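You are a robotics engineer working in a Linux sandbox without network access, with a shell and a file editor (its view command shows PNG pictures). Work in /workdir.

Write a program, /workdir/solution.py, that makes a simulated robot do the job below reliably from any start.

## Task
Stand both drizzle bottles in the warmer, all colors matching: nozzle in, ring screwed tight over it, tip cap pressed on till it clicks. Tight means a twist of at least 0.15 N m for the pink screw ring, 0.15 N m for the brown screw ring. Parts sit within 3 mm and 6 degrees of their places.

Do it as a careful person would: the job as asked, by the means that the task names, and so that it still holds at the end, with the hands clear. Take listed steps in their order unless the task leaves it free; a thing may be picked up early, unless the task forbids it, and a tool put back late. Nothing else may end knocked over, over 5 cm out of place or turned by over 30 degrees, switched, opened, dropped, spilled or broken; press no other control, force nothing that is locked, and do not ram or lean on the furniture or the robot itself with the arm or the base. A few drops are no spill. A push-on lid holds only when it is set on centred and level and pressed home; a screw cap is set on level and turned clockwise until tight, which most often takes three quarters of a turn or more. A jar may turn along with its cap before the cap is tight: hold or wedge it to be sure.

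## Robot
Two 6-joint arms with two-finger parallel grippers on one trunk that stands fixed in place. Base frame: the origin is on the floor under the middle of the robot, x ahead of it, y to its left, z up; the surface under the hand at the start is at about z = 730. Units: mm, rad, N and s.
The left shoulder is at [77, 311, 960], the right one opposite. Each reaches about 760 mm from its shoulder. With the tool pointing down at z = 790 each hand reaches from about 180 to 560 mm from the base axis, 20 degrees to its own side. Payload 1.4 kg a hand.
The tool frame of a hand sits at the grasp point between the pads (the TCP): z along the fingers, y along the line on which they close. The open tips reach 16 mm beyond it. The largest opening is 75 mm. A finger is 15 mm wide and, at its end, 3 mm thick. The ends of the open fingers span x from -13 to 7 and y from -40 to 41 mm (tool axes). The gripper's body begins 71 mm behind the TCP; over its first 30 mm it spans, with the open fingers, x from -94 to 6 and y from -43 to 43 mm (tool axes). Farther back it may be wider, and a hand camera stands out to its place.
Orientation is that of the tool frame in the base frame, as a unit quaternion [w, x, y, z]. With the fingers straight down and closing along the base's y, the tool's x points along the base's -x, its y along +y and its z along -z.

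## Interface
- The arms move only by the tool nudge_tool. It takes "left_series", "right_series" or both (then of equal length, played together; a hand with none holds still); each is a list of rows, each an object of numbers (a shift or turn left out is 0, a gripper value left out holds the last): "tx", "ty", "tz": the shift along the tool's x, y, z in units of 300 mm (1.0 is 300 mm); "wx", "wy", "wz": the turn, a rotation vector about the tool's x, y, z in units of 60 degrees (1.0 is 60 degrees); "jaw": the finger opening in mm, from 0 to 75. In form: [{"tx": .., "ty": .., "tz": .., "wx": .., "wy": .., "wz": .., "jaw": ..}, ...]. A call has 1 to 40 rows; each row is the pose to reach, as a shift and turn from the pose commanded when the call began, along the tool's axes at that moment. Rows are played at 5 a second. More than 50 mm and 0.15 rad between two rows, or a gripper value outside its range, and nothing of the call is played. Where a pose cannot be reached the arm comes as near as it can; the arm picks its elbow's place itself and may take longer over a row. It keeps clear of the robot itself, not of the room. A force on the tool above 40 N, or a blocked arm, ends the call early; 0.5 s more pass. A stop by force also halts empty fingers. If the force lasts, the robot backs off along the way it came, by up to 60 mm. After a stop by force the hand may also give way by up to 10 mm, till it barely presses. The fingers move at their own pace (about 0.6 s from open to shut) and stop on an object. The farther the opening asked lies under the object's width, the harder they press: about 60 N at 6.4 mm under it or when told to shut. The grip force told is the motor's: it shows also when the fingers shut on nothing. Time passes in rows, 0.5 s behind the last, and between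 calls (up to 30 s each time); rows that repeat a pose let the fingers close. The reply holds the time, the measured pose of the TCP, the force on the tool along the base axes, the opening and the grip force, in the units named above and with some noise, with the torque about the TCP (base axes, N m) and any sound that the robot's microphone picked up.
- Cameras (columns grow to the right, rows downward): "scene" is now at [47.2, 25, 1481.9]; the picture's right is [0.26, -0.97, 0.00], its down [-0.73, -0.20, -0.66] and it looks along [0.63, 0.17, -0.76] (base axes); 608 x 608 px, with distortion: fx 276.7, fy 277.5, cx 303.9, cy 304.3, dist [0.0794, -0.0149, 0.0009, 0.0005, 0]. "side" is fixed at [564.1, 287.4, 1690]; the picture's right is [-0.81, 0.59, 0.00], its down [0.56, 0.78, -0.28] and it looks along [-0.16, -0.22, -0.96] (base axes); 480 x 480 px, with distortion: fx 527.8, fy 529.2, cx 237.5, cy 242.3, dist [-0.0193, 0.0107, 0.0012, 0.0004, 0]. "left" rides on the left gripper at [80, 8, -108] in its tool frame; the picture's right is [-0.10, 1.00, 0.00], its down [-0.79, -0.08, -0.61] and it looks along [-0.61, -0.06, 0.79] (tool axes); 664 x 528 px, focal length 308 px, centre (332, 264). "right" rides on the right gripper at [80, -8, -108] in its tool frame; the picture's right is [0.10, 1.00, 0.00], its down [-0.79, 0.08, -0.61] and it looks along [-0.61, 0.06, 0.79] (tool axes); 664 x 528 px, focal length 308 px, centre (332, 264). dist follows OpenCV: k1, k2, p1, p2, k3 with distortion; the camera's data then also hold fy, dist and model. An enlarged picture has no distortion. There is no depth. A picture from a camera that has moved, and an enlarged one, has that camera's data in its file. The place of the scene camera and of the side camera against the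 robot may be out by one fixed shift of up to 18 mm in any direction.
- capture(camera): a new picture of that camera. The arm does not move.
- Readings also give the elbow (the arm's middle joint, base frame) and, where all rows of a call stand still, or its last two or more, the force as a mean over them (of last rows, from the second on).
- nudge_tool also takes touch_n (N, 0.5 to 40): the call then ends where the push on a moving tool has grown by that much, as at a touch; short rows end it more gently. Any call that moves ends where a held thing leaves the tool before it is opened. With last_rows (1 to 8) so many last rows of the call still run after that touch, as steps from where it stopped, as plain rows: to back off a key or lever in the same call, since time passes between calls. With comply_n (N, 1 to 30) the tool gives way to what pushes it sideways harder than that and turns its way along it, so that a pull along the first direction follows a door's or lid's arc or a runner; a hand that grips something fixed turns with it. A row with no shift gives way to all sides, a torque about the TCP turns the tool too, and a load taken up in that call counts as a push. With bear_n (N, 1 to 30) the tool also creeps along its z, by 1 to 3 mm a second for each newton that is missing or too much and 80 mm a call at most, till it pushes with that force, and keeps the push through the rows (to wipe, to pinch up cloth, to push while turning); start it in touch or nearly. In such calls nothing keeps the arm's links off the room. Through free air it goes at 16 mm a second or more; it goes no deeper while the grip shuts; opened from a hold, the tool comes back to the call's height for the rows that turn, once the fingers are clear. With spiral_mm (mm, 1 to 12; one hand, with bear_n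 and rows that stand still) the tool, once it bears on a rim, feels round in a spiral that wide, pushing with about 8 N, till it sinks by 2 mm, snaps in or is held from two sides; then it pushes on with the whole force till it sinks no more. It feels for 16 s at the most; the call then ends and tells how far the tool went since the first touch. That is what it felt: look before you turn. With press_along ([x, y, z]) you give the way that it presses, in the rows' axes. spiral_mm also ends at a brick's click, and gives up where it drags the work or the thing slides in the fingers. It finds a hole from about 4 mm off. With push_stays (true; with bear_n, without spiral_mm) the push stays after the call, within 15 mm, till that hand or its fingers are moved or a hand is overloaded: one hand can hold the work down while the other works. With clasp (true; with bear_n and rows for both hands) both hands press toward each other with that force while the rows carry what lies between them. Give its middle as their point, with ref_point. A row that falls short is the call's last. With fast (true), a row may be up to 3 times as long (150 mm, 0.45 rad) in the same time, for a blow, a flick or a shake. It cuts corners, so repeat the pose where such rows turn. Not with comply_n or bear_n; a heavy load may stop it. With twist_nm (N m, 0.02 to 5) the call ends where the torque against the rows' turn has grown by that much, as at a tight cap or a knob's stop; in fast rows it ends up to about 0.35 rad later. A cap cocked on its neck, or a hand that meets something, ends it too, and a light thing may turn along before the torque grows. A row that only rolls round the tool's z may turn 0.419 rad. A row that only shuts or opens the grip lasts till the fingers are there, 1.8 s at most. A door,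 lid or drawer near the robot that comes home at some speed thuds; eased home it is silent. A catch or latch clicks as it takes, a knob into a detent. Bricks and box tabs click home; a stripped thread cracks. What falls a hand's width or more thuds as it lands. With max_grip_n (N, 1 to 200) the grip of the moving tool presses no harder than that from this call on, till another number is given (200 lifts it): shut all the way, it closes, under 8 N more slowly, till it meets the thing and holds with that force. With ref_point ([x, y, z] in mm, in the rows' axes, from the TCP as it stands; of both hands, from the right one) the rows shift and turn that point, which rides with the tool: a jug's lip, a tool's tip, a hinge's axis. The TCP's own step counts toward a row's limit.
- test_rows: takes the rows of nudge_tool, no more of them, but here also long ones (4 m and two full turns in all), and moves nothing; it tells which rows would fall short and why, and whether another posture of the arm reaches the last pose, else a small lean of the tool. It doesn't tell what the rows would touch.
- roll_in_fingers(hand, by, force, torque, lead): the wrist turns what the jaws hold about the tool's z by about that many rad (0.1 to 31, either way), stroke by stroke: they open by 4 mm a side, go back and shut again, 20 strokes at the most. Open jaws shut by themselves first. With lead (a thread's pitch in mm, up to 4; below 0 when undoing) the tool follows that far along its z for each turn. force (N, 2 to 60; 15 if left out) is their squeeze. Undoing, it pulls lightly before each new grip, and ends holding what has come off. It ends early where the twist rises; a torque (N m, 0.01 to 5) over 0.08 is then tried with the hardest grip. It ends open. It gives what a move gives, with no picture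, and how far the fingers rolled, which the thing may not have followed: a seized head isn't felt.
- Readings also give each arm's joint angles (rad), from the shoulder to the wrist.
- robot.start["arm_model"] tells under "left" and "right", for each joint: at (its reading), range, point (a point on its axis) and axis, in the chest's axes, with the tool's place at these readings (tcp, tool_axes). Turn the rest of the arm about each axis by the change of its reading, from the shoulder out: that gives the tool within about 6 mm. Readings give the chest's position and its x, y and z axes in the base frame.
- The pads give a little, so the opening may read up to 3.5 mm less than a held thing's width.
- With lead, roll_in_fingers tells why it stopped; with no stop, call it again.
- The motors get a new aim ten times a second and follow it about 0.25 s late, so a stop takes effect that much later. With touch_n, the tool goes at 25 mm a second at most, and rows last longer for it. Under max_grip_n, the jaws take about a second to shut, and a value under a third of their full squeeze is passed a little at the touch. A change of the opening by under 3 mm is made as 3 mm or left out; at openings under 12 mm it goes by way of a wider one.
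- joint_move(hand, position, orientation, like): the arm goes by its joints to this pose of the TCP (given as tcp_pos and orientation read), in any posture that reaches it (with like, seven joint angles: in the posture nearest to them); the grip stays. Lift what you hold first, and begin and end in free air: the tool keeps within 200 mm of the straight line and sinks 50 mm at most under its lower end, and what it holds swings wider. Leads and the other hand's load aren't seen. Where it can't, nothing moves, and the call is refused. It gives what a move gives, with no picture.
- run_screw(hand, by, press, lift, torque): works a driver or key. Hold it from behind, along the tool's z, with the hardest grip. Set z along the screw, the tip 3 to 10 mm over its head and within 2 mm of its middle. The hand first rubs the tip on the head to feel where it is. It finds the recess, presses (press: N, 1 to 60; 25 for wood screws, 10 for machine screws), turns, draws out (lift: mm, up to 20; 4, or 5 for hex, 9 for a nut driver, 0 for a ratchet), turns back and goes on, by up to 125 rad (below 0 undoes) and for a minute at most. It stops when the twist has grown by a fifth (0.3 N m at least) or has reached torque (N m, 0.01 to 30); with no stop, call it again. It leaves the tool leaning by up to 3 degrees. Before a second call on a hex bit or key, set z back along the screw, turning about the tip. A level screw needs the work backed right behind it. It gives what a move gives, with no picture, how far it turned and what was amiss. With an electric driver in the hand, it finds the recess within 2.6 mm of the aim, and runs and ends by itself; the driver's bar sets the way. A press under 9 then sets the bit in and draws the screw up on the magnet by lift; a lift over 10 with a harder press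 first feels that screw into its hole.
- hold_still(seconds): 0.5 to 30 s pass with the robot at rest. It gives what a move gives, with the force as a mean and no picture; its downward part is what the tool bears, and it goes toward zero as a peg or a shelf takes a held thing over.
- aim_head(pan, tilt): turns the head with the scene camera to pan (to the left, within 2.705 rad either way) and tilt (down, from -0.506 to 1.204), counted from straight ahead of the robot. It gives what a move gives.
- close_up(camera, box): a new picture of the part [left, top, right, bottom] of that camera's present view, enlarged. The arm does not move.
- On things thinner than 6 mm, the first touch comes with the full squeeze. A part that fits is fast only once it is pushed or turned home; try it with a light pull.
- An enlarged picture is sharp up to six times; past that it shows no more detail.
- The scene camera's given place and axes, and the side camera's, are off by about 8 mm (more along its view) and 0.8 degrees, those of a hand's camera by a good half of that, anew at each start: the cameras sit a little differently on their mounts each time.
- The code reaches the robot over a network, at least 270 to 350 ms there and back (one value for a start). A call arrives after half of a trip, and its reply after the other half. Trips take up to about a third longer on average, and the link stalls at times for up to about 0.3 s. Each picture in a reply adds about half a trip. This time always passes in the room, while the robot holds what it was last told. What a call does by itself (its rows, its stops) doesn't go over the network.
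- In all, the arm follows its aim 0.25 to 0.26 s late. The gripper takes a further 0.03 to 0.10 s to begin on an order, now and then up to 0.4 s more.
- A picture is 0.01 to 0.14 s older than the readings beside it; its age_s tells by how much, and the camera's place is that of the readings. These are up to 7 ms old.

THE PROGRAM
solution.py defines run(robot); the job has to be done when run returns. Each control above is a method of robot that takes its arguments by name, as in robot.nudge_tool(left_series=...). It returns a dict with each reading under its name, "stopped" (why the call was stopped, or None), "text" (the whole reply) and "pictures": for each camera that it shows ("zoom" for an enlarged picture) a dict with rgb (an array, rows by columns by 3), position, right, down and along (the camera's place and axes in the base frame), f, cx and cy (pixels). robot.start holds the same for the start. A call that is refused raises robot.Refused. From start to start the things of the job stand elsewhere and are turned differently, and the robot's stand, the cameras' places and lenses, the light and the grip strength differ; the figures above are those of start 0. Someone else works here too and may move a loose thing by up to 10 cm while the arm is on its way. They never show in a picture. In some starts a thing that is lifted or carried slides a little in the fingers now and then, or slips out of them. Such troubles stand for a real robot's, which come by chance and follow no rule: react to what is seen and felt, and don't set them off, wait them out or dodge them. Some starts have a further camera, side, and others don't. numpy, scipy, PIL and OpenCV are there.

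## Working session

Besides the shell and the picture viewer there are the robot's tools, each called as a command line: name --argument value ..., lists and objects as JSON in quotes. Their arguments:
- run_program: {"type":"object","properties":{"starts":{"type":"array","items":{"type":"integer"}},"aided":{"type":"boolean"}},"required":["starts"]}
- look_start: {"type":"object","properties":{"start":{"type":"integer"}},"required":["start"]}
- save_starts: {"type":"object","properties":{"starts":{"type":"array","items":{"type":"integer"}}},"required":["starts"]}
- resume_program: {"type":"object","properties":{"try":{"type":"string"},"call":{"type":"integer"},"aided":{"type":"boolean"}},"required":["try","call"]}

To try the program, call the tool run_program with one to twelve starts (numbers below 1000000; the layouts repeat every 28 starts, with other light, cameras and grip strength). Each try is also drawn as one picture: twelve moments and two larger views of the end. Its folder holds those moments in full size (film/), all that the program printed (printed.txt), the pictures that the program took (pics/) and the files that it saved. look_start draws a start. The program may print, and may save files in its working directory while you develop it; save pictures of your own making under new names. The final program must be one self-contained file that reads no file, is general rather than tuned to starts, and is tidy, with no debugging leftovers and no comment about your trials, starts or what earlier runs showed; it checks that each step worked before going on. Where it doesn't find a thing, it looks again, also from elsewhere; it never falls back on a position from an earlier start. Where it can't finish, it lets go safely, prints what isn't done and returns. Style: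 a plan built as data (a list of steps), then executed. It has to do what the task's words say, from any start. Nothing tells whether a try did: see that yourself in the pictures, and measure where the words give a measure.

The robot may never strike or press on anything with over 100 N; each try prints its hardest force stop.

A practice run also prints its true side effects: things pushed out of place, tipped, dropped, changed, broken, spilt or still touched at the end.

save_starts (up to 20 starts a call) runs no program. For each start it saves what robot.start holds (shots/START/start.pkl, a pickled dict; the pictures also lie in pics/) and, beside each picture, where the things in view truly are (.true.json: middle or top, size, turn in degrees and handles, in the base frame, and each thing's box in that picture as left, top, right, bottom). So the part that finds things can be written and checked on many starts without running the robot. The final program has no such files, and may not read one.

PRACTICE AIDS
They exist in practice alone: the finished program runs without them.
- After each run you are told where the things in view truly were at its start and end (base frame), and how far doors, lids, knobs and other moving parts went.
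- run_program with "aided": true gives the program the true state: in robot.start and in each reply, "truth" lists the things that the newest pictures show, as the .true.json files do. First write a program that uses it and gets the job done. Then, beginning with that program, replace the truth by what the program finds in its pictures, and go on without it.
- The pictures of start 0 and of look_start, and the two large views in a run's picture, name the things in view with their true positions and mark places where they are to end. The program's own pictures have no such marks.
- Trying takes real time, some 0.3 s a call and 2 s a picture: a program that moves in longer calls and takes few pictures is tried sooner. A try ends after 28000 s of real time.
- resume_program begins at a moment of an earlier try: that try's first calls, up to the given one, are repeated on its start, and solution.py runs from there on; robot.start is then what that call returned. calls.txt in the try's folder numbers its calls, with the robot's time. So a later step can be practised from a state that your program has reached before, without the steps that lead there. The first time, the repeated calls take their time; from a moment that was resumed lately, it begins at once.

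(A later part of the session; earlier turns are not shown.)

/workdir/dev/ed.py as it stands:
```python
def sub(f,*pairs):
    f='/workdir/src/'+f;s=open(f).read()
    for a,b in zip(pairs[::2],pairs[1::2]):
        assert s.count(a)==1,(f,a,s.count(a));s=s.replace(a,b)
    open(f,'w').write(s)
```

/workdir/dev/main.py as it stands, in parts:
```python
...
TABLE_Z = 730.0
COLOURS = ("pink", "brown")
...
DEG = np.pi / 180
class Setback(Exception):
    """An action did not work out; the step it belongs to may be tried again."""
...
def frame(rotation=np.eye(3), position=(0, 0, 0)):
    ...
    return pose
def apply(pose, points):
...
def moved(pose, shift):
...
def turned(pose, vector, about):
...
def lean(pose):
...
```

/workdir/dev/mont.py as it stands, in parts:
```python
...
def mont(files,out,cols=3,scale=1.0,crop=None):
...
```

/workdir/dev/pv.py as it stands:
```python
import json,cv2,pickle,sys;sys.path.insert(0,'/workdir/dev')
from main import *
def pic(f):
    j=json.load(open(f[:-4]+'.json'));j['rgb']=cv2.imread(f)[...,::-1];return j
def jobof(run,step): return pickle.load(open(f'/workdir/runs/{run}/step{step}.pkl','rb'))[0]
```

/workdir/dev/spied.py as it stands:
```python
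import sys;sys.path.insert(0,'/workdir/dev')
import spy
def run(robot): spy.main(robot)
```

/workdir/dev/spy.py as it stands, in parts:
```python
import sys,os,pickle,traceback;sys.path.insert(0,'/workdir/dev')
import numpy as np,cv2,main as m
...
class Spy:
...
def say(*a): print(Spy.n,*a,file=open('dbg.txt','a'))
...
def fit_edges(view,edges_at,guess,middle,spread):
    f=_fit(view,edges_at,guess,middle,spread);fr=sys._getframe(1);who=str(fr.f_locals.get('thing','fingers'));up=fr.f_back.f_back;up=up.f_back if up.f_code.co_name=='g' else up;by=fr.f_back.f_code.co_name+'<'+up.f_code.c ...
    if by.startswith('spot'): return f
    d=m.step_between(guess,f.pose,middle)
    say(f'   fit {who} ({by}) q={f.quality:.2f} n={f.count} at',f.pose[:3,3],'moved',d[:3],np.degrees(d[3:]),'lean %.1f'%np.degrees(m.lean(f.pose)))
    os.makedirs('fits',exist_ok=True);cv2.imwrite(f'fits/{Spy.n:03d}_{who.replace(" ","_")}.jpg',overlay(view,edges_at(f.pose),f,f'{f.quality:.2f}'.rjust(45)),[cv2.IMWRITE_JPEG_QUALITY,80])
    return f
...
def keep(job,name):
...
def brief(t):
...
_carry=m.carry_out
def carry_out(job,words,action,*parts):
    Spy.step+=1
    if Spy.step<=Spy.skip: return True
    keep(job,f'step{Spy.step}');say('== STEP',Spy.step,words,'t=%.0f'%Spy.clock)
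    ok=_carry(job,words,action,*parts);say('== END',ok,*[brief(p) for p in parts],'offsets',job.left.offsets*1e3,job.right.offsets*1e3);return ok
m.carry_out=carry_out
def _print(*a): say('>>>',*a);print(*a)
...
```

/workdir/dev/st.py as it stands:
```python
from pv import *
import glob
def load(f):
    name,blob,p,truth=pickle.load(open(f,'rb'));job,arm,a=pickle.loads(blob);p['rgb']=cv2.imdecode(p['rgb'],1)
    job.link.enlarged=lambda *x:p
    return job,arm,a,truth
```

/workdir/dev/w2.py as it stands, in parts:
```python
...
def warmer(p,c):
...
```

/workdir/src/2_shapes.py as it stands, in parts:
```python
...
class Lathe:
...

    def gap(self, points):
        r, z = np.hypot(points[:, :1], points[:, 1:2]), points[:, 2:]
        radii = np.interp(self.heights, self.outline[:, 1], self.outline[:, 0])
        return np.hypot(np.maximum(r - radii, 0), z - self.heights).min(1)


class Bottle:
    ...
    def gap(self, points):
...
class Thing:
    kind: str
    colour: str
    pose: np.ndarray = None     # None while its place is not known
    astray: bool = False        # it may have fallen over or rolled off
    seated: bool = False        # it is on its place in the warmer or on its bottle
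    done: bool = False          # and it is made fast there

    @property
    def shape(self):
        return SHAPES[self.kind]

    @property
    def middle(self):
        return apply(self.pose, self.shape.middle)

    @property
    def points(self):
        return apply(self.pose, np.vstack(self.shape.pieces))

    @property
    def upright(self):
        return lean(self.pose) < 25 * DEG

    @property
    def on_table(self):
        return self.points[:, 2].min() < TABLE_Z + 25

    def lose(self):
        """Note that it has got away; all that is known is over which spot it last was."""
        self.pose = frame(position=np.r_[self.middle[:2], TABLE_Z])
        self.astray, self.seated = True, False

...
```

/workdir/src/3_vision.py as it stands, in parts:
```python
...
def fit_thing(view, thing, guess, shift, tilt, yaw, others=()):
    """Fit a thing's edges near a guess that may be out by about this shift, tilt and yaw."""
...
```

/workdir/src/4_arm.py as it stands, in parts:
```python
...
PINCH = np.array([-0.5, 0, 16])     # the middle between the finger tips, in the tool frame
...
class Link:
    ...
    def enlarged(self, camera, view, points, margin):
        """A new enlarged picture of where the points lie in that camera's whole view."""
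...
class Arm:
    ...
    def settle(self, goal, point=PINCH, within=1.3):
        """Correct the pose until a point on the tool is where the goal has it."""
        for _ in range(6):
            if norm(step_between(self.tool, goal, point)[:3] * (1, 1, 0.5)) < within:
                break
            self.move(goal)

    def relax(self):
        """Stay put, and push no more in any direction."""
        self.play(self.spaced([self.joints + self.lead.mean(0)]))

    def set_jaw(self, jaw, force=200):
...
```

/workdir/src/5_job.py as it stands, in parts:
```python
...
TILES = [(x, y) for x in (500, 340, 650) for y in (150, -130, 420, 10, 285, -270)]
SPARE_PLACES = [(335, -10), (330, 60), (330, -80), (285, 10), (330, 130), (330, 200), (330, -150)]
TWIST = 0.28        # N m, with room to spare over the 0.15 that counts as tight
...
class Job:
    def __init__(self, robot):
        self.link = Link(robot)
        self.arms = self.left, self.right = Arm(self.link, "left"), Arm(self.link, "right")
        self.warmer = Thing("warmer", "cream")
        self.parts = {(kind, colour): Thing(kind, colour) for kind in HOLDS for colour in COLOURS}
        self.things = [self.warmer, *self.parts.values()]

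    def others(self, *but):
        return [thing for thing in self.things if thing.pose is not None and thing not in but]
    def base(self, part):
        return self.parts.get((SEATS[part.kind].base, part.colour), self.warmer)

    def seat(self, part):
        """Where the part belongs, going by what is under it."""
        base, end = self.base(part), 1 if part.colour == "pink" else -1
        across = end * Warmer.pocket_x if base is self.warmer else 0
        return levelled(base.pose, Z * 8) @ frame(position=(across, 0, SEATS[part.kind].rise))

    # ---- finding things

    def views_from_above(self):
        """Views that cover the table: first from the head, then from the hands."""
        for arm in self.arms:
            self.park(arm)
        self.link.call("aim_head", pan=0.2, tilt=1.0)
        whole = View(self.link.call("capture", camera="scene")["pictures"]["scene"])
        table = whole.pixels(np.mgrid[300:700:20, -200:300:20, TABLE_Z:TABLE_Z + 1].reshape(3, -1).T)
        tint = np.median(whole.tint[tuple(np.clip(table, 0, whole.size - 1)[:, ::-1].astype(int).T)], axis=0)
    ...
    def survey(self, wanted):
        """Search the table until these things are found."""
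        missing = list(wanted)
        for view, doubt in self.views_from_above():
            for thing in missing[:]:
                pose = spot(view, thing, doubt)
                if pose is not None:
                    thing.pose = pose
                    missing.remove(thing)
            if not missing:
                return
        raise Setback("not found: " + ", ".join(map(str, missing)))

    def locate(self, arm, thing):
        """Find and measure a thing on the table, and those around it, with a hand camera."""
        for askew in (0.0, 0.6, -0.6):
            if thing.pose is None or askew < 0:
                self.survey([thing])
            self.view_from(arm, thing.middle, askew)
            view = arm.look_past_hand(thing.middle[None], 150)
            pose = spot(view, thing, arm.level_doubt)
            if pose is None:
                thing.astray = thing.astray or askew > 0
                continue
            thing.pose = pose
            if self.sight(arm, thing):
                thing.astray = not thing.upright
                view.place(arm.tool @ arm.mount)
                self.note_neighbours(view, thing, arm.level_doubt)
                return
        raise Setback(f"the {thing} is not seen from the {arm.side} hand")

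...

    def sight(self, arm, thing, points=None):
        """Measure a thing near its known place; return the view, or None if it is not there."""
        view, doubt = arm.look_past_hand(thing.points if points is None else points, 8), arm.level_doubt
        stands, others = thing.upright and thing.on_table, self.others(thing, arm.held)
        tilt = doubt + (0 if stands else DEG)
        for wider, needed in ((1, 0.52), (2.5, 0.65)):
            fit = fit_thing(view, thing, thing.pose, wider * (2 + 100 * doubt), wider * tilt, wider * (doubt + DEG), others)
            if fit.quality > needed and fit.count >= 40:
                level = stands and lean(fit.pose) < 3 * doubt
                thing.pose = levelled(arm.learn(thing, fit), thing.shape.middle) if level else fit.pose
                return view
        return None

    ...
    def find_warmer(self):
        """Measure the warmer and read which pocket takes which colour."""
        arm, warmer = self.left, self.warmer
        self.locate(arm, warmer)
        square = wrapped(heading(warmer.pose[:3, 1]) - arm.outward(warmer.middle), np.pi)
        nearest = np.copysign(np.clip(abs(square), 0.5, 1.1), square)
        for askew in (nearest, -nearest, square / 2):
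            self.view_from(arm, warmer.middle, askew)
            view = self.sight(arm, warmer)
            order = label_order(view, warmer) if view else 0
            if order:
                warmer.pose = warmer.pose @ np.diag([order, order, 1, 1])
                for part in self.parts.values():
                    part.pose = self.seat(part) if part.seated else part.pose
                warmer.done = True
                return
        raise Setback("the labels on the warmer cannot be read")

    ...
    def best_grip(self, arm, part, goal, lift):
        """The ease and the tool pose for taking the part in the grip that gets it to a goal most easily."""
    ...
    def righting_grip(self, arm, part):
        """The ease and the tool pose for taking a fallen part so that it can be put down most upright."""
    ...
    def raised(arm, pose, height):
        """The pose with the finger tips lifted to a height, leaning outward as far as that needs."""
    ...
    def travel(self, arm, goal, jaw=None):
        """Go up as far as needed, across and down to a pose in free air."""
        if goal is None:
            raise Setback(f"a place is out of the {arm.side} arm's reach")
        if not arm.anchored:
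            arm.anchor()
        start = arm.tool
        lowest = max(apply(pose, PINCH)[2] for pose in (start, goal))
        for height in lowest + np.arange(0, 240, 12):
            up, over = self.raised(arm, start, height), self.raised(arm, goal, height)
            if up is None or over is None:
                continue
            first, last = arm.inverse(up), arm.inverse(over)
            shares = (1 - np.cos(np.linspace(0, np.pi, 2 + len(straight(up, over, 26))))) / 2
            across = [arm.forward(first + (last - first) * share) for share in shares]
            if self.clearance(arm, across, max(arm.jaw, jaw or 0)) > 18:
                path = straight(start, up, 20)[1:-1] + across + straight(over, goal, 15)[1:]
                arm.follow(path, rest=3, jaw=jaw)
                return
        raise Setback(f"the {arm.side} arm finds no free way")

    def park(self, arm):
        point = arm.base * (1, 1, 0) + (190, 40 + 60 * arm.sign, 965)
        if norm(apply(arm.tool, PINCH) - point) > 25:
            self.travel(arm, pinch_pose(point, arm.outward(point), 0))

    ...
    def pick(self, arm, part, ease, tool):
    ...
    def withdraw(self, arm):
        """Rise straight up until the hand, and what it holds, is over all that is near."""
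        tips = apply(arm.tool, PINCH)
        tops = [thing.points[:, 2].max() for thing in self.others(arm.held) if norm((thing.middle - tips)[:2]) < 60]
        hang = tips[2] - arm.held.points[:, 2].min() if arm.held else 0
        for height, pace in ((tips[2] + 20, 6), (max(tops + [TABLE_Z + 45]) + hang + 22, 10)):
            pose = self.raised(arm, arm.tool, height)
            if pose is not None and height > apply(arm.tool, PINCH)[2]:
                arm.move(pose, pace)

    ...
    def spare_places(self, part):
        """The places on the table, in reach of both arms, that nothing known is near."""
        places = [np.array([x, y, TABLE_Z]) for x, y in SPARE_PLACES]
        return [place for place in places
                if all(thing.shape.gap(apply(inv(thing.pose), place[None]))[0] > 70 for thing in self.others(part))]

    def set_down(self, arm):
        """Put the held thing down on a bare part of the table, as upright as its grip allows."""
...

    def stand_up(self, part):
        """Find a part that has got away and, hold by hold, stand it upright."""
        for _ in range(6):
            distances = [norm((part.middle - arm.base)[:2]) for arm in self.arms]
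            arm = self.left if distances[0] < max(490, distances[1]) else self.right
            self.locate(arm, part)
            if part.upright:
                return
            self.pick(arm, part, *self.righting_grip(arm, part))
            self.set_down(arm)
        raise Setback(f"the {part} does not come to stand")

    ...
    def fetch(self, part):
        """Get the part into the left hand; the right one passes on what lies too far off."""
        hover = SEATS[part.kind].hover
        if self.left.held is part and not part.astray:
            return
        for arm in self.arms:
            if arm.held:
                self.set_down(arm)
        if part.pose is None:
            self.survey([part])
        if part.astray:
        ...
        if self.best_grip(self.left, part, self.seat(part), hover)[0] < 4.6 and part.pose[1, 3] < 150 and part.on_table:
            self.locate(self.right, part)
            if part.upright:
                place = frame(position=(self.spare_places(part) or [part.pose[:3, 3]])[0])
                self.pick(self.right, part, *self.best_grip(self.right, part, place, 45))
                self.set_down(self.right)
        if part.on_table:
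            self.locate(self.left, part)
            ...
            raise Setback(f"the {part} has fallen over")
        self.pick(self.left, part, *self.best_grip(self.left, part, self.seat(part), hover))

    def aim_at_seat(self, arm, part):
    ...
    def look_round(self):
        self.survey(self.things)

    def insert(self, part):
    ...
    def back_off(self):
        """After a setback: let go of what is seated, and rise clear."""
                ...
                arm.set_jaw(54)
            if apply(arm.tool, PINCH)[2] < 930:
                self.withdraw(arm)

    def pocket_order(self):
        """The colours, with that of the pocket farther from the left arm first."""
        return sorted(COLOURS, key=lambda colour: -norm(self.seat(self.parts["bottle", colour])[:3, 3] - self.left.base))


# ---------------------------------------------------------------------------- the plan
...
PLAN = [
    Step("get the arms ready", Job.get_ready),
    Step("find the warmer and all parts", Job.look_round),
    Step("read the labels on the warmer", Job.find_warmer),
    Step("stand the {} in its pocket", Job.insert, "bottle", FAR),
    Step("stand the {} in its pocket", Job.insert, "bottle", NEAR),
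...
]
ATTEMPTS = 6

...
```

```bash
cd /workdir && python3 dev/mont.py /tmp/a.png 3 0.55 runs/019_start5/fits/042_pink_bottle.jpg runs/019_start5/fits/115_brown_nozzle.jpg $(ls runs/019_start5/fits/12*_brown_nozzle.jpg | tail -1) runs/019_start7/fits/169_brown_nozzle.jpg runs/019_start7/fits/465_pink_cap.jpg $(ls runs/019_start7/fits/08*_pink_bottle.jpg | tail -1); awk '{n=$1+0} n>=115 && n<=129' runs/019_start5/dbg.txt | sed 's/  */ /g' | cut -c1-170; grep -h fits_seat runs/019*/dbg.txt
```

```text
115 fit brown nozzle (sight<locate) q=0.81 n=212 at [ 517. -111. 755.8] moved [-4.4 -1.4 5.6] [ 0.3 -0.3 0.1] lean 109.6
115 locate right brown nozzle [ 534.8 -101.1 748.6] lean 110 true brown nozzle: [530.0, -112.0, 744.0] yaw 8.0 tilt 110 z [721.0, 767.0]
115 righting_grip right brown nozzle 4.4 tilt 15
117 fit brown nozzle (sight<follow_part) q=0.69 n=228 at [ 516.1 -119.8 754.1] moved [-0.8 -9. -1.7] [-0.1 -0.1 -0.5] lean 109.5
119 fit brown nozzle (sight<follow_part) q=0.66 n=204 at [ 514.4 -118.7 753.7] moved [-1.7 1.1 -0.3] [0. 0. 0.] lean 109.5
121 fit brown nozzle (sight<follow_part) q=0.67 n=189 at [ 513.9 -118.3 753.8] moved [-0.4 0.2 0.1] [-0.3 -0.1 -0.8] lean 109.6
127 settle [ -1.2 0.5 -12. ] -> [ -2.2 0.1 -10.8] [-0.1 0.4 0.2] in 6
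129 >>> Setback (put the brown nozzle in its bottle): the fingers missed the brown nozzle
92    fits_seat brown bottle True [ 1.  -0.2 -0.5] lean 0.0
56    fits_seat brown bottle True [ 0.3  0.9 -0.1] lean 0.0
140    fits_seat pink bottle True [ 0.4 -1.  -0.3] lean 0.0
234    fits_seat pink nozzle True [-0.1 -1.1 -1. ] lean 0.2
346    fits_seat pink ring True [ 0.5 -0.1 -0.1] lean 0.5
```

View /tmp/a.png

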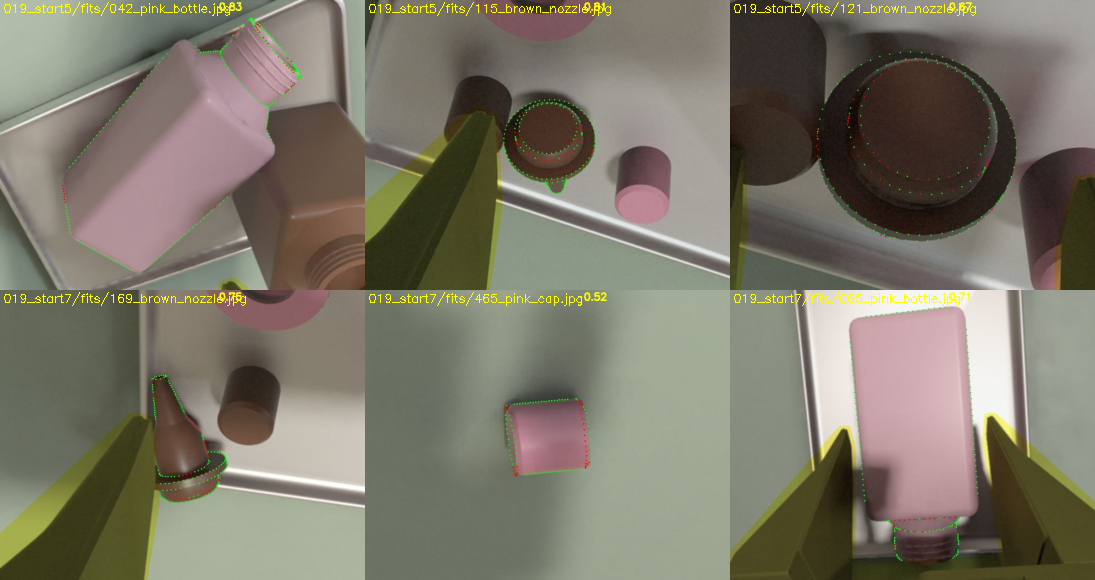

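```bash
cd /workdir && ls runs/019_start7/st | tail -8; cat > dev/k.py <<'EOF'
from st import *
from mont import mont
ims=[]
for f in sorted(glob.glob('/workdir/runs/019_start7/st/4[67]*'))[:3]:
    job,arm,a,t=load(f);im=job.link.enlarged()['rgb'];ims.append(np.ascontiguousarray(im[120:420,180:480,::-1]))
mont(ims,'/tmp/a.png',3,1.2)
EOF
python3 dev/k.py
```

```text
356_sight.pkl
358_sight.pkl
367_sight_held.pkl
419_sight.pkl
465_sight.pkl
469_sight.pkl
473_sight.pkl
477_sight.pkl
```

View /tmp/a.png

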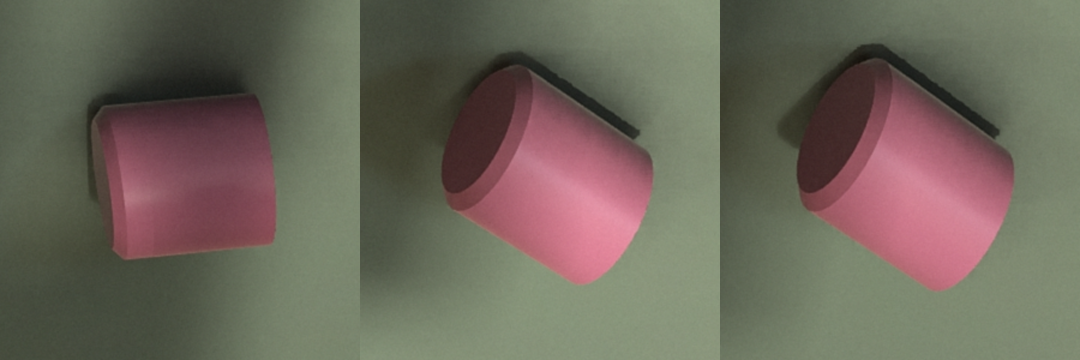

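```bash
cd /workdir && cat > /tmp/e3.py <<'EOF'
import sys;sys.path.insert(0,'/workdir/dev')
from ed import sub
sub('4_arm.py','''    @property
    def twist(self):''','''    @property
    def tips(self):
        return apply(self.tool, PINCH)

    @property
    def hang(self):
        """How far the held thing reaches below the finger tips."""
        return self.tips[2] - self.held.points[:, 2].min() if self.held else 0.0

    @property
    def twist(self):''')
sub('5_job.py',
'SPARE_PLACES = [(335, -10), (330, 60), (330, -80), (285, 10), (330, 130), (330, 200), (330, -150)]',
'SPARE_PLACES = [(x, y) for x in (335, 280) for y in (-10, 60, -80, 130, -150, 200, 270)]',
'''        lowest = max(apply(pose, PINCH)[2] for pose in (start, goal))
        for height in lowest + np.arange(0, 240, 12):''','''        lowest = max(min(apply(pose, PINCH)[2] for pose in (start, goal)), TABLE_Z + 55 + arm.hang)
        for height in np.arange(lowest, TABLE_Z + 400, 12):''',
'if norm(apply(arm.tool, PINCH) - point) > 25:','if norm(arm.tips - point) > 25:',
'''        tips = apply(arm.tool, PINCH)
        tops = [thing.points[:, 2].max() for thing in self.others(arm.held) if norm((thing.middle - tips)[:2]) < 60]
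        hang = tips[2] - arm.held.points[:, 2].min() if arm.held else 0
        for height, pace in ((tips[2] + 20, 6), (max(tops + [TABLE_Z + 45]) + hang + 22, 10)):
            pose = self.raised(arm, arm.tool, height)
            if pose is not None and height > apply(arm.tool, PINCH)[2]:
''','''        tops = [thing.points[:, 2].max() for thing in self.others(arm.held) if norm((thing.middle - arm.tips)[:2]) < 60]
        for height, pace in ((arm.tips[2] + 20, 6), (max(tops + [TABLE_Z + 45]) + arm.hang + 22, 10)):
            pose = self.raised(arm, arm.tool, height)
            if pose is not None and height > arm.tips[2]:
''',
'if apply(arm.tool, PINCH)[2] < 930:','if arm.tips[2] < 930:',
'''        raise Setback("not found: "''','''        for thing in missing:
            thing.astray = True
        raise Setback("not found: "''',
'''            if self.sight(arm, thing):
                thing.astray = not thing.upright
''','''            if self.sight(arm, thing, either_way=thing.astray and thing.kind in ("ring", "cap")):
                thing.astray = not thing.upright
''',
'''    def sight(self, arm, thing, points=None):
        """Measure a thing near its known place; return the view, or None if it is not there."""
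''','''    def sight(self, arm, thing, points=None, either_way=False):
        """Measure a thing near its known place, maybe end for end; return the view, or None if it is not there."""
''',
'''        stands, others = thing.upright and thing.on_table, self.others(thing, arm.held)
        tilt = doubt + (0 if stands else DEG)
        for wider, needed in ((1, 0.52), (2.5, 0.65)):
            fit = fit_thing(view, thing, thing.pose, wider * (2 + 100 * doubt), wider * tilt, wider * (doubt + DEG), others)
            if fit.quality > needed and fit.count >= 40:
                level = stands and lean(fit.pose) < 3 * doubt
''','''        guesses = [thing.pose] + [turned(thing.pose, thing.pose[:3, 0] * np.pi, thing.middle)] * either_way
        stands = thing.upright and thing.on_table and not thing.astray
        spreads = np.array([2 + 100 * doubt, doubt + (0 if stands else DEG), doubt + DEG])
        for wider, needed in ((1, 0.52), (2.5, 0.65)):
            fit = max((fit_thing(view, thing, guess, *wider * spreads, self.others(thing, arm.held))
                       for guess in guesses), key=lambda fit: fit.quality)
            if fit.quality > needed and fit.count >= 40:
                level = stands and lean(fit.pose) < 3 * doubt + DEG
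''',
'''        return [place for place in places
                if all(thing.shape.gap(apply(inv(thing.pose), place[None]))[0] > 70 for thing in self.others(part))]
''','''        return [place for place in places
                if all(thing.gap(place[None]) > part.shape.radius + 38 for thing in self.others(part))]
''',
'''        for _ in range(6):
            distances = [norm((part.middle - arm.base)[:2]) for arm in self.arms]
            arm = self.left if distances[0] < max(490, distances[1]) else self.right
            self.locate(arm, part)
            if part.upright:
                return
            self.pick(arm, part, *self.righting_grip(arm, part))
            self.set_down(arm)
''','''        for _ in range(8):
            distances = [norm((part.middle - arm.base)[:2]) for arm in self.arms]
            arm = self.left if distances[0] < max(490, distances[1]) else self.right
            self.locate(arm, part)
            if part.upright:
                return
            ease, tool = self.righting_grip(arm, part)
            if not self.make_room(arm, part, 18 if ease > 0 else 60):
                self.pick(arm, part, ease, tool)
                self.set_down(arm)
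''',
'''    def stand_up(self, part):''','''    def put_aside(self, arm, part):
        """Move a standing part to a spare place. False if the hand cannot get at it."""
        self.locate(arm, part)
        place = frame(position=(self.spare_places(part) or [part.pose[:3, 3]])[0])
        ease, tool = self.best_grip(arm, part, place, 45) if part.upright else (-1, None)
        if ease > 0:
            self.pick(arm, part, ease, tool)
            self.set_down(arm)
        return ease > 0

    def make_room(self, arm, part, room):
        """Put aside the nearest loose part that leaves this one less room than that. True if one was moved."""
        gaps = {other: other.gap(part.points) for other in self.others(part, self.warmer) if not other.seated}
        return any(gaps[other] < room and self.put_aside(arm, other) for other in sorted(gaps, key=gaps.get))

    def stand_up(self, part):''',
'''            self.locate(self.right, part)
            if part.upright:
                place = frame(position=(self.spare_places(part) or [part.pose[:3, 3]])[0])
                self.pick(self.right, part, *self.best_grip(self.right, part, place, 45))
                self.set_down(self.right)
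''','''            self.put_aside(self.right, part)
''',
'''        self.pick(self.left, part, *self.best_grip(self.left, part, self.seat(part), hover))
''','''        ease, tool = self.best_grip(self.left, part, self.seat(part), hover)
        if ease < 0 and (self.make_room(self.left, part, 40) or self.put_aside(self.left, part)):
            raise Setback(f"the {part} was hard to get at")
        self.pick(self.left, part, ease, tool)
''',
'        self.survey(self.things)\n','        self.survey([thing for thing in self.things if thing.pose is None])\n',
'''                warmer.done = True
''','''                warmer.done, self.colours = True, self.colours or self.far_pocket_first()
''',
'''        self.things = [self.warmer, *self.parts.values()]
''','''        self.things = [self.warmer, *self.parts.values()]
        self.colours = None     # in the order in which their pockets are filled
''',
'''
    def pocket_order(self):
        """The colours, with that of the pocket farther from the left arm first."""
        return sorted(COLOURS, key=lambda colour: -norm(self.seat(self.parts["bottle", colour])[:3, 3] - self.left.base))
''','',
'''    # ---- finding things
''','''    def far_pocket_first(self):
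        seats = {colour: self.seat(self.parts["bottle", colour])[:3, 3] for colour in COLOURS}
        return sorted(COLOURS, key=lambda colour: -norm(seats[colour] - self.left.base))

    # ---- finding things
''')
sub('2_shapes.py','''    def lose(self):''','''    def gap(self, points):
        return self.shape.gap(apply(inv(self.pose), points)).min()

    def lose(self):''')
s=open('/workdir/src/5_job.py').read()
s=s[:s.index('ATTEMPTS = 6')]+'''ROUNDS, ATTEMPTS = 2, 5


def subject(job, step):
    """The part that a step is about, once the labels have told which it is."""
    return job.parts[step.kind, job.colours[step.pocket]] if step.kind and job.colours else None


def worded(job, step):
    return step.words.format(subject(job, step) or step.kind)


def carry_out(job, step):
    """Do one step, trying again after setbacks. True if it got done."""
    part = subject(job, step)
    if step.kind and not (part and (part.kind == "bottle" or job.base(part).done)):
        return False
    for _ in range(ATTEMPTS):
        try:
            step.action(job, *[part] * bool(part))
            return True
        except Setback as setback:
            print(f"Setback ({worded(job, step)}): {setback}")
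        try:
            job.back_off()
        except Setback as setback:
            print(f"Setback (backing off): {setback}")
    return False


def run(robot):
    """Go through the plan, and once more through what is left; each round ends with the hands clear."""
    job, undone = Job(robot), PLAN
    for _ in range(ROUNDS):
        undone = [step for step in PLAN if (step in undone or step is PLAN[-1]) and not carry_out(job, step)]
        if not undone:
            break
    print("Not done: " + "; ".join(worded(job, step) for step in undone) if undone else "All done.")
'''
open('/workdir/src/5_job.py','w').write(s)
s=open('/workdir/dev/spy.py').read()
a=s.index('def carry_out(job,words');b=s.index('m.carry_out=carry_out')
s=s[:a]+'''def carry_out(job,step):
    Spy.step+=1
    if Spy.step<=Spy.skip: return True
    keep(job,f'step{Spy.step}');say('== STEP',Spy.step,m.worded(job,step),'t=%.0f'%Spy.clock);p=m.subject(job,step)
    ok=_carry(job,step);say('== END',ok,p and brief(p),'offsets',job.left.offsets*1e3,job.right.offsets*1e3);return ok
'''+s[b:]
s=s.replace("up=up.f_back if up.f_code.co_name=='g' else up;","up=up.f_back if up.f_code.co_name=='g' else up;fr0=fr;")
s=s.replace("up=fr.f_back.f_back;up=up.f_back if up.f_code.co_name=='g' else up;fr0=fr;by=fr.f_back.f_code.co_name+'<'+up.f_code.co_name","by='<'.join([x.name for x in traceback.extract_stack(fr.f_back)[::-1] if x.name not in('g','<genexpr>')][:2])")
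open('/workdir/dev/spy.py','w').write(s)
EOF
python3 /tmp/e3.py && python3 dev/build.py && python3 -c "import sys;sys.path.insert(0,'dev');import spy" && grep -n "by=" dev/spy.py | cut -c1-260; cp dev/spied.py solution.py
```

```text
34:    f=_fit(view,edges_at,guess,middle,spread);fr=sys._getframe(1);who=str(fr.f_locals.get('thing','fingers'));by='<'.join([x.name for x in traceback.extract_stack(fr.f_back)[::-1] if x.name not in('g','<genexpr>')][:2])
52:    pickle.dump(dict(call=Spy.n,side=s.side,q0=q0,a0=a0,q1=s.joints,a1=s.aim,goal=s.inverse(poses[-1])-s.offsets,lead=s.lead,bend=s.bend(s.joints,force),n=n,force=force,held=str(s.held),anch=s.anchored,by=sys._getframe(2).f_code.co_name),open('moves.pkl','a
```

run_program --starts '[18,19,20,21,22,23,24,25,26,27,4,3]' --aided true

```text
start 18: the program ran to its end; ended at 303 s after 169 calls; force stops 0; side effects: none; picture: runs/020_start18/film.png
truly, at the start (base frame, mm): bottle warmer middle [452.0, 157.0, 752.0], turned 151.0 degrees; pink drizzle bottle middle [507.0, 327.0, 788.0], turned -71.0 degrees; pink nozzle middle [536.0, -17.0, 755.0], turned 88.0 degrees; brown drizzle bottle middle [486.0, 404.0, 788.0], turned -71.0 degrees; brown nozzle middle [474.0, -75.0, 755.0], turned 88.0 degrees; pink screw ring middle [471.0, -135.0, 742.0], turned 88.0 degrees; pink tip cap middle [536.0, -77.0, 745.0], turned 88.0 degrees; brown screw ring middle [476.0, -15.0, 742.0], turned 88.0 degrees; brown tip cap middle [531.0, -137.0, 745.0], turned 88.0 degrees; nozzle tray middle [504.0, -76.0, 735.0], turned -92.0 degrees; bottle tray middle [494.0, 364.0, 735.0], turned -71.0 degrees
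truly, at the end (base frame, mm): bottle warmer middle [452.0, 157.0, 752.0], turned 151.0 degrees; pink drizzle bottle middle [492.0, 134.0, 792.0], turned -119.0 degrees; pink nozzle middle [492.0, 134.0, 860.0], turned 107.0 degrees; brown drizzle bottle middle [413.0, 178.0, 792.0], turned -119.0 degrees; brown nozzle middle [357.0, -4.0, 751.0], turned 103.0 degrees; pink screw ring middle [471.0, -135.0, 742.0], turned 88.0 degrees; pink tip cap middle [536.0, -77.0, 745.0], turned 88.0 degrees; brown screw ring middle [476.0, -15.0, 742.0], turned 88.0 degrees; brown tip cap middle [531.0, -137.0, 745.0], turned 88.0 degrees; nozzle tray middle [504.0, -76.0, 735.0], turned -92.0 degrees; bottle tray middle [494.0, 364.0, 735.0], turned -71.0 degrees
Setback (put the pink nozzle in its bottle): the fingers missed the pink nozzle
CRASH

start 19: the program ran to its end; ended at 843 s after 361 calls; force stops 0; side effects: none; picture: runs/020_start19/film.png
truly, at the start (base frame, mm): bottle warmer middle [489.0, 122.0, 752.0], turned -69.0 degrees; pink drizzle bottle middle [507.0, 323.0, 788.0], turned -84.0 degrees; pink nozzle middle [521.0, -63.0, 755.0], turned 93.0 degrees; brown drizzle bottle middle [504.0, 403.0, 788.0], turned -84.0 degrees; brown nozzle middle [465.0, -127.0, 755.0], turned 93.0 degrees; pink screw ring middle [468.0, -187.0, 742.0], turned 93.0 degrees; pink tip cap middle [527.0, -123.0, 745.0], turned 93.0 degrees; brown screw ring middle [461.0, -67.0, 742.0], turned 93.0 degrees; brown tip cap middle [528.0, -183.0, 745.0], turned 93.0 degrees; bottle tray middle [503.0, 363.0, 735.0], turned -84.0 degrees; nozzle tray middle [495.0, -125.0, 735.0], turned -87.0 degrees
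truly, at the end (base frame, mm): bottle warmer middle [489.0, 122.0, 752.0], turned -70.0 degrees; pink drizzle bottle middle [473.0, 164.0, 792.0], turned -72.0 degrees; pink nozzle middle [473.0, 164.0, 860.0], turned 108.0 degrees; brown drizzle bottle middle [505.0, 80.0, 792.0], turned -162.0 degrees; brown nozzle middle [504.0, 80.0, 860.0], turned 107.0 degrees; pink screw ring middle [473.0, 164.0, 844.0], turned 95.0 degrees; pink tip cap middle [527.0, -123.0, 745.0], turned 93.0 degrees; brown screw ring middle [505.0, 80.0, 844.0], turned 97.0 degrees; brown tip cap middle [313.0, -10.0, 741.0], turned 132.0 degrees; nozzle tray middle [495.0, -125.0, 735.0], turned -87.0 degrees; bottle tray middle [503.0, 363.0, 735.0], turned -84.0 degrees
Setback (put the pink nozzle in its bottle): the fingers missed the pink nozzle
CRASH

start 20: the program ran to its end; ended at 847 s after 384 calls; force stops 0; side effects: none; picture: runs/020_start20/film.png
truly, at the start (base frame, mm): bottle warmer middle [452.0, 178.0, 752.0], turned -67.0 degrees; pink drizzle bottle middle [549.0, 382.0, 788.0], turned -87.0 degrees; pink nozzle middle [505.0, -31.0, 755.0], turned 96.0 degrees; brown drizzle bottle middle [550.0, 462.0, 788.0], turned -87.0 degrees; brown nozzle middle [452.0, -97.0, 755.0], turned 96.0 degrees; pink screw ring middle [459.0, -157.0, 742.0], turned 96.0 degrees; pink tip cap middle [514.0, -90.0, 745.0], turned 96.0 degrees; brown screw ring middle [445.0, -37.0, 742.0], turned 96.0 degrees; brown tip cap middle [518.0, -150.0, 745.0], turned 96.0 degrees; nozzle tray middle [482.0, -94.0, 735.0], turned -84.0 degrees
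truly, at the end (base frame, mm): bottle warmer middle [452.0, 178.0, 752.0], turned -68.0 degrees; pink drizzle bottle middle [436.0, 219.0, 792.0], turned -68.0 degrees; pink nozzle middle [436.0, 219.0, 860.0], turned 130.0 degrees; brown drizzle bottle middle [470.0, 137.0, 792.0], turned -67.0 degrees; brown nozzle middle [470.0, 136.0, 860.0], turned 127.0 degrees; pink screw ring middle [436.0, 219.0, 844.0], turned 121.0 degrees; pink tip cap middle [436.0, 219.0, 876.0], turned 130.0 degrees; brown screw ring middle [470.0, 137.0, 844.0], turned 105.0 degrees; brown tip cap middle [470.0, 136.0, 876.0], turned 122.0 degrees; bottle tray middle [547.0, 422.0, 735.0], turned -87.0 degrees; nozzle tray middle [482.0, -94.0, 735.0], turned -84.0 degrees
All done.

start 21: the program ran to its end; ended at 890 s after 381 calls; force stops 0; side effects: none; picture: runs/020_start21/film.png
truly, at the start (base frame, mm): bottle warmer middle [453.0, 176.0, 752.0], turned -150.0 degrees; pink drizzle bottle middle [503.0, 365.0, 788.0], turned -82.0 degrees; pink nozzle middle [525.0, -19.0, 755.0], turned 94.0 degrees; brown drizzle bottle middle [496.0, 445.0, 788.0], turned -82.0 degrees; brown nozzle middle [469.0, -82.0, 755.0], turned 94.0 degrees; pink screw ring middle [473.0, -142.0, 742.0], turned 94.0 degrees; pink tip cap middle [531.0, -78.0, 745.0], turned 94.0 degrees; brown screw ring middle [465.0, -23.0, 742.0], turned 94.0 degrees; brown tip cap middle [533.0, -138.0, 745.0], turned 94.0 degrees; nozzle tray middle [499.0, -80.0, 735.0], turned -86.0 degrees; bottle tray middle [497.0, 405.0, 735.0], turned -82.0 degrees
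truly, at the end (base frame, mm): bottle warmer middle [453.0, 176.0, 752.0], turned -150.0 degrees; pink drizzle bottle middle [492.0, 199.0, 792.0], turned -60.0 degrees; pink nozzle middle [493.0, 199.0, 860.0], turned 135.0 degrees; brown drizzle bottle middle [415.0, 154.0, 792.0], turned -150.0 degrees; brown nozzle middle [414.0, 154.0, 860.0], turned 113.0 degrees; pink screw ring middle [492.0, 199.0, 844.0], turned 116.0 degrees; pink tip cap middle [493.0, 199.0, 876.0], turned 124.0 degrees; brown screw ring middle [415.0, 154.0, 844.0], turned 103.0 degrees; brown tip cap middle [414.0, 154.0, 876.0], turned 120.0 degrees; bottle tray middle [497.0, 405.0, 735.0], turned -82.0 degrees; nozzle tray middle [499.0, -80.0, 735.0], turned -86.0 degrees
Setback (put the pink nozzle in its bottle): the pink nozzle is not where it was
All done.

start 22: the program ran to its end; ended at 861 s after 379 calls; force stops 0; side effects: none; picture: runs/020_start22/film.png
truly, at the start (base frame, mm): bottle warmer middle [503.0, 149.0, 752.0], turned -60.0 degrees; pink drizzle bottle middle [532.0, 336.0, 788.0], turned -87.0 degrees; pink nozzle middle [522.0, -37.0, 755.0], turned 96.0 degrees; brown drizzle bottle middle [532.0, 416.0, 788.0], turned -87.0 degrees; brown nozzle middle [468.0, -103.0, 755.0], turned 96.0 degrees; pink screw ring middle [474.0, -162.0, 742.0], turned 96.0 degrees; pink tip cap middle [530.0, -97.0, 745.0], turned 96.0 degrees; brown screw ring middle [463.0, -43.0, 742.0], turned 96.0 degrees; brown tip cap middle [534.0, -156.0, 745.0], turned 96.0 degrees; nozzle tray middle [498.0, -100.0, 735.0], turned -84.0 degrees; bottle tray middle [530.0, 376.0, 735.0], turned -87.0 degrees
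truly, at the end (base frame, mm): bottle warmer middle [503.0, 149.0, 752.0], turned -60.0 degrees; pink drizzle bottle middle [480.0, 188.0, 792.0], turned -152.0 degrees; pink nozzle middle [480.0, 188.0, 860.0], turned 111.0 degrees; brown drizzle bottle middle [525.0, 110.0, 792.0], turned -152.0 degrees; brown nozzle middle [526.0, 110.0, 860.0], turned 116.0 degrees; pink screw ring middle [480.0, 188.0, 844.0], turned 112.0 degrees; pink tip cap middle [480.0, 188.0, 876.0], turned 116.0 degrees; brown screw ring middle [525.0, 110.0, 844.0], turned 101.0 degrees; brown tip cap middle [526.0, 110.0, 876.0], turned 129.0 degrees; bottle tray middle [530.0, 376.0, 735.0], turned -87.0 degrees; nozzle tray middle [498.0, -100.0, 735.0], turned -84.0 degrees
All done.

start 23: the program ran to its end; ended at 933 s after 391 calls; force stops 0; side effects: none; picture: runs/020_start23/film.png
truly, at the start (base frame, mm): bottle warmer middle [449.0, 204.0, 752.0], turned 163.0 degrees; pink drizzle bottle middle [537.0, 381.0, 788.0], turned -74.0 degrees; pink nozzle middle [500.0, -4.0, 755.0], turned 111.0 degrees; brown drizzle bottle middle [519.0, 459.0, 788.0], turned -74.0 degrees; brown nozzle middle [466.0, -82.0, 755.0], turned 111.0 degrees; pink screw ring middle [487.0, -138.0, 742.0], turned 111.0 degrees; pink tip cap middle [523.0, -59.0, 745.0], turned 111.0 degrees; brown screw ring middle [444.0, -26.0, 742.0], turned 111.0 degrees; brown tip cap middle [543.0, -116.0, 745.0], turned 111.0 degrees; nozzle tray middle [493.0, -71.0, 735.0], turned -69.0 degrees
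truly, at the end (base frame, mm): bottle warmer middle [448.0, 203.0, 752.0], turned 163.0 degrees; pink drizzle bottle middle [492.0, 190.0, 792.0], turned -19.0 degrees; pink nozzle middle [491.0, 190.0, 860.0], turned 128.0 degrees; brown drizzle bottle middle [406.0, 216.0, 792.0], turned -108.0 degrees; brown nozzle middle [406.0, 216.0, 860.0], turned 129.0 degrees; pink screw ring middle [492.0, 190.0, 844.0], turned 128.0 degrees; pink tip cap middle [491.0, 190.0, 876.0], turned 131.0 degrees; brown screw ring middle [406.0, 216.0, 844.0], turned 124.0 degrees; brown tip cap middle [406.0, 216.0, 876.0], turned 136.0 degrees; bottle tray middle [525.0, 419.0, 735.0], turned -74.0 degrees; nozzle tray middle [493.0, -71.0, 735.0], turned -69.0 degrees
All done.

start 24: the program ran to its end; ended at 306 s after 175 calls; force stops 0; side effects: none; picture: runs/020_start24/film.png
truly, at the start (base frame, mm): bottle warmer middle [514.0, 87.0, 752.0], turned -165.0 degrees; pink drizzle bottle middle [530.0, 247.0, 788.0], turned -84.0 degrees; pink nozzle middle [520.0, -132.0, 755.0], turned 100.0 degrees; brown drizzle bottle middle [527.0, 327.0, 788.0], turned -84.0 degrees; brown nozzle middle [472.0, -202.0, 755.0], turned 100.0 degrees; pink screw ring middle [482.0, -261.0, 742.0], turned 100.0 degrees; pink tip cap middle [533.0, -191.0, 745.0], turned 100.0 degrees; brown screw ring middle [461.0, -143.0, 742.0], turned 100.0 degrees; brown tip cap middle [541.0, -251.0, 745.0], turned 100.0 degrees; nozzle tray middle [501.0, -197.0, 735.0], turned -80.0 degrees; bottle tray middle [526.0, 287.0, 735.0], turned -84.0 degrees
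truly, at the end (base frame, mm): bottle warmer middle [514.0, 87.0, 752.0], turned -165.0 degrees; pink drizzle bottle middle [557.0, 98.0, 792.0], turned -75.0 degrees; pink nozzle middle [557.0, 98.0, 860.0], turned 118.0 degrees; brown drizzle bottle middle [471.0, 75.0, 792.0], turned -75.0 degrees; brown nozzle middle [471.0, 75.0, 860.0], turned 123.0 degrees; pink screw ring middle [328.0, -9.0, 738.0], turned 145.0 degrees; pink tip cap middle [533.0, -191.0, 745.0], turned 100.0 degrees; brown screw ring middle [461.0, -143.0, 742.0], turned 100.0 degrees; brown tip cap middle [542.0, -251.0, 745.0], turned 100.0 degrees; nozzle tray middle [501.0, -197.0, 735.0], turned -80.0 degrees; bottle tray middle [526.0, 287.0, 735.0], turned -84.0 degrees
CRASH

start 25: the program ran to its end; ended at 882 s after 369 calls; force stops 0; side effects: none; picture: runs/020_start25/film.png
truly, at the start (base frame, mm): bottle warmer middle [487.0, 159.0, 752.0], turned -92.0 degrees; pink drizzle bottle middle [463.0, 342.0, 788.0], turned -86.0 degrees; pink nozzle middle [538.0, -14.0, 755.0], turned 83.0 degrees; brown drizzle bottle middle [463.0, 422.0, 788.0], turned -86.0 degrees; brown nozzle middle [472.0, -66.0, 755.0], turned 83.0 degrees; pink screw ring middle [465.0, -126.0, 742.0], turned 83.0 degrees; pink tip cap middle [533.0, -74.0, 745.0], turned 83.0 degrees; brown screw ring middle [479.0, -7.0, 742.0], turned 83.0 degrees; brown tip cap middle [524.0, -133.0, 745.0], turned 83.0 degrees; nozzle tray middle [501.0, -70.0, 735.0], turned -97.0 degrees; bottle tray middle [460.0, 382.0, 735.0], turned -86.0 degrees
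truly, at the end (base frame, mm): bottle warmer middle [486.0, 159.0, 752.0], turned -92.0 degrees; pink drizzle bottle middle [488.0, 204.0, 792.0], turned -94.0 degrees; pink nozzle middle [488.0, 204.0, 860.0], turned 108.0 degrees; brown drizzle bottle middle [485.0, 114.0, 792.0], turned -94.0 degrees; brown nozzle middle [485.0, 114.0, 860.0], turned 101.0 degrees; pink screw ring middle [488.0, 204.0, 844.0], turned 105.0 degrees; pink tip cap middle [488.0, 204.0, 876.0], turned 109.0 degrees; brown screw ring middle [485.0, 114.0, 844.0], turned 110.0 degrees; brown tip cap middle [485.0, 114.0, 876.0], turned 101.0 degrees; bottle tray middle [460.0, 382.0, 735.0], turned -86.0 degrees; nozzle tray middle [502.0, -70.0, 735.0], turned -97.0 degrees
All done.

start 26: the program ran to its end; ended at 839 s after 376 calls; force stops 0; side effects: none; picture: runs/020_start26/film.png
truly, at the start (base frame, mm): bottle warmer middle [444.0, 148.0, 752.0], turned -174.0 degrees; pink drizzle bottle middle [519.0, 311.0, 788.0], turned -67.0 degrees; pink nozzle middle [531.0, -36.0, 755.0], turned 86.0 degrees; brown drizzle bottle middle [493.0, 387.0, 788.0], turned -67.0 degrees; brown nozzle middle [466.0, -92.0, 755.0], turned 86.0 degrees; pink screw ring middle [462.0, -151.0, 742.0], turned 86.0 degrees; pink tip cap middle [528.0, -96.0, 745.0], turned 86.0 degrees; brown screw ring middle [471.0, -32.0, 742.0], turned 86.0 degrees; brown tip cap middle [521.0, -156.0, 745.0], turned 86.0 degrees; nozzle tray middle [496.0, -94.0, 735.0], turned -94.0 degrees; bottle tray middle [504.0, 348.0, 735.0], turned -67.0 degrees
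truly, at the end (base frame, mm): bottle warmer middle [444.0, 148.0, 752.0], turned -174.0 degrees; pink drizzle bottle middle [489.0, 152.0, 792.0], turned -86.0 degrees; pink nozzle middle [489.0, 153.0, 860.0], turned 101.0 degrees; brown drizzle bottle middle [399.0, 143.0, 792.0], turned -85.0 degrees; brown nozzle middle [400.0, 143.0, 860.0], turned 106.0 degrees; pink screw ring middle [489.0, 152.0, 844.0], turned 100.0 degrees; pink tip cap middle [489.0, 153.0, 876.0], turned 98.0 degrees; brown screw ring middle [399.0, 143.0, 844.0], turned 87.0 degrees; brown tip cap middle [400.0, 143.0, 876.0], turned 103.0 degrees; bottle tray middle [504.0, 348.0, 735.0], turned -67.0 degrees; nozzle tray middle [496.0, -94.0, 735.0], turned -94.0 degrees
Setback (put the pink nozzle in its bottle): the pink nozzle is not where it was
All done.

start 27: the program ran to its end; ended at 860 s after 389 calls; force stops 0; side effects: none; picture: runs/020_start27/film.png
truly, at the start (base frame, mm): bottle warmer middle [527.0, 154.0, 752.0], turned 86.0 degrees; pink drizzle bottle middle [465.0, 358.0, 788.0], turned -107.0 degrees; pink nozzle middle [537.0, 4.0, 755.0], turned 89.0 degrees; brown drizzle bottle middle [494.0, 433.0, 788.0], turned -107.0 degrees; brown nozzle middle [476.0, -56.0, 755.0], turned 89.0 degrees; pink screw ring middle [475.0, -116.0, 742.0], turned 89.0 degrees; pink tip cap middle [538.0, -56.0, 745.0], turned 89.0 degrees; brown screw ring middle [477.0, 4.0, 742.0], turned 89.0 degrees; brown tip cap middle [535.0, -116.0, 745.0], turned 89.0 degrees; nozzle tray middle [506.0, -56.0, 735.0], turned -91.0 degrees; bottle tray middle [477.0, 397.0, 735.0], turned -107.0 degrees
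truly, at the end (base frame, mm): bottle warmer middle [527.0, 154.0, 752.0], turned 86.0 degrees; pink drizzle bottle middle [524.0, 109.0, 792.0], turned -95.0 degrees; pink nozzle middle [524.0, 109.0, 860.0], turned 101.0 degrees; brown drizzle bottle middle [530.0, 198.0, 792.0], turned -95.0 degrees; brown nozzle middle [530.0, 199.0, 860.0], turned 104.0 degrees; pink screw ring middle [524.0, 109.0, 844.0], turned 98.0 degrees; pink tip cap middle [524.0, 109.0, 876.0], turned 96.0 degrees; brown screw ring middle [530.0, 198.0, 844.0], turned 101.0 degrees; brown tip cap middle [530.0, 199.0, 876.0], turned 121.0 degrees; bottle tray middle [477.0, 397.0, 735.0], turned -107.0 degrees; nozzle tray middle [506.0, -56.0, 735.0], turned -91.0 degrees
Setback (put the brown nozzle in its bottle): a pose is out of the left arm's reach
All done.

start 4: the program ran to its end; ended at 952 s after 423 calls; force stops 0; side effects: none; picture: runs/020_start4/film.png
truly, at the start (base frame, mm): bottle warmer middle [513.0, 113.0, 752.0], turned -179.0 degrees; pink drizzle bottle middle [490.0, 373.0, 788.0], turned -103.0 degrees; pink nozzle middle [525.0, -48.0, 755.0], turned 91.0 degrees; brown drizzle bottle middle [513.0, 450.0, 788.0], turned -103.0 degrees; brown nozzle middle [467.0, -109.0, 755.0], turned 91.0 degrees; pink screw ring middle [468.0, -169.0, 742.0], turned 91.0 degrees; pink tip cap middle [529.0, -107.0, 745.0], turned 91.0 degrees; brown screw ring middle [465.0, -49.0, 742.0], turned 91.0 degrees; brown tip cap middle [528.0, -167.0, 745.0], turned 91.0 degrees; nozzle tray middle [497.0, -108.0, 735.0], turned -89.0 degrees; bottle tray middle [499.0, 412.0, 735.0], turned -103.0 degrees
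truly, at the end (base frame, mm): bottle warmer middle [513.0, 113.0, 752.0], turned -179.0 degrees; pink drizzle bottle middle [558.0, 114.0, 792.0], turned -90.0 degrees; pink nozzle middle [557.0, 114.0, 860.0], turned 114.0 degrees; brown drizzle bottle middle [468.0, 112.0, 792.0], turned -91.0 degrees; brown nozzle middle [468.0, 112.0, 860.0], turned 102.0 degrees; pink screw ring middle [558.0, 114.0, 844.0], turned 105.0 degrees; pink tip cap middle [557.0, 114.0, 876.0], turned 113.0 degrees; brown screw ring middle [468.0, 112.0, 844.0], turned 91.0 degrees; brown tip cap middle [324.0, -12.0, 741.0], turned 126.0 degrees; nozzle tray middle [497.0, -108.0, 735.0], turned -89.0 degrees
CRASH

start 3: the program ran to its end; ended at 885 s after 391 calls; force stops 0; side effects: none; picture: runs/020_start3/film.png
truly, at the start (base frame, mm): bottle warmer middle [507.0, 165.0, 752.0], turned 179.0 degrees; pink drizzle bottle middle [532.0, 377.0, 788.0], turned -91.0 degrees; pink nozzle middle [528.0, -49.0, 755.0], turned 87.0 degrees; brown drizzle bottle middle [539.0, 457.0, 788.0], turned -91.0 degrees; brown nozzle middle [465.0, -106.0, 755.0], turned 87.0 degrees; pink screw ring middle [462.0, -166.0, 742.0], turned 87.0 degrees; pink tip cap middle [527.0, -109.0, 745.0], turned 87.0 degrees; brown screw ring middle [468.0, -46.0, 742.0], turned 87.0 degrees; brown tip cap middle [522.0, -168.0, 745.0], turned 87.0 degrees; nozzle tray middle [495.0, -107.0, 735.0], turned -93.0 degrees; bottle tray middle [533.0, 417.0, 735.0], turned -91.0 degrees
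truly, at the end (base frame, mm): bottle warmer middle [507.0, 165.0, 752.0], turned 179.0 degrees; pink drizzle bottle middle [552.0, 164.0, 792.0], turned -93.0 degrees; pink nozzle middle [552.0, 164.0, 860.0], turned 113.0 degrees; brown drizzle bottle middle [463.0, 165.0, 792.0], turned -91.0 degrees; brown nozzle middle [462.0, 164.0, 860.0], turned 110.0 degrees; pink screw ring middle [552.0, 164.0, 844.0], turned 102.0 degrees; pink tip cap middle [552.0, 164.0, 876.0], turned 109.0 degrees; brown screw ring middle [463.0, 165.0, 844.0], turned 92.0 degrees; brown tip cap middle [462.0, 164.0, 876.0], turned 116.0 degrees; bottle tray middle [533.0, 417.0, 735.0], turned -91.0 degrees; nozzle tray middle [495.0, -107.0, 735.0], turned -93.0 degrees
All done.
```

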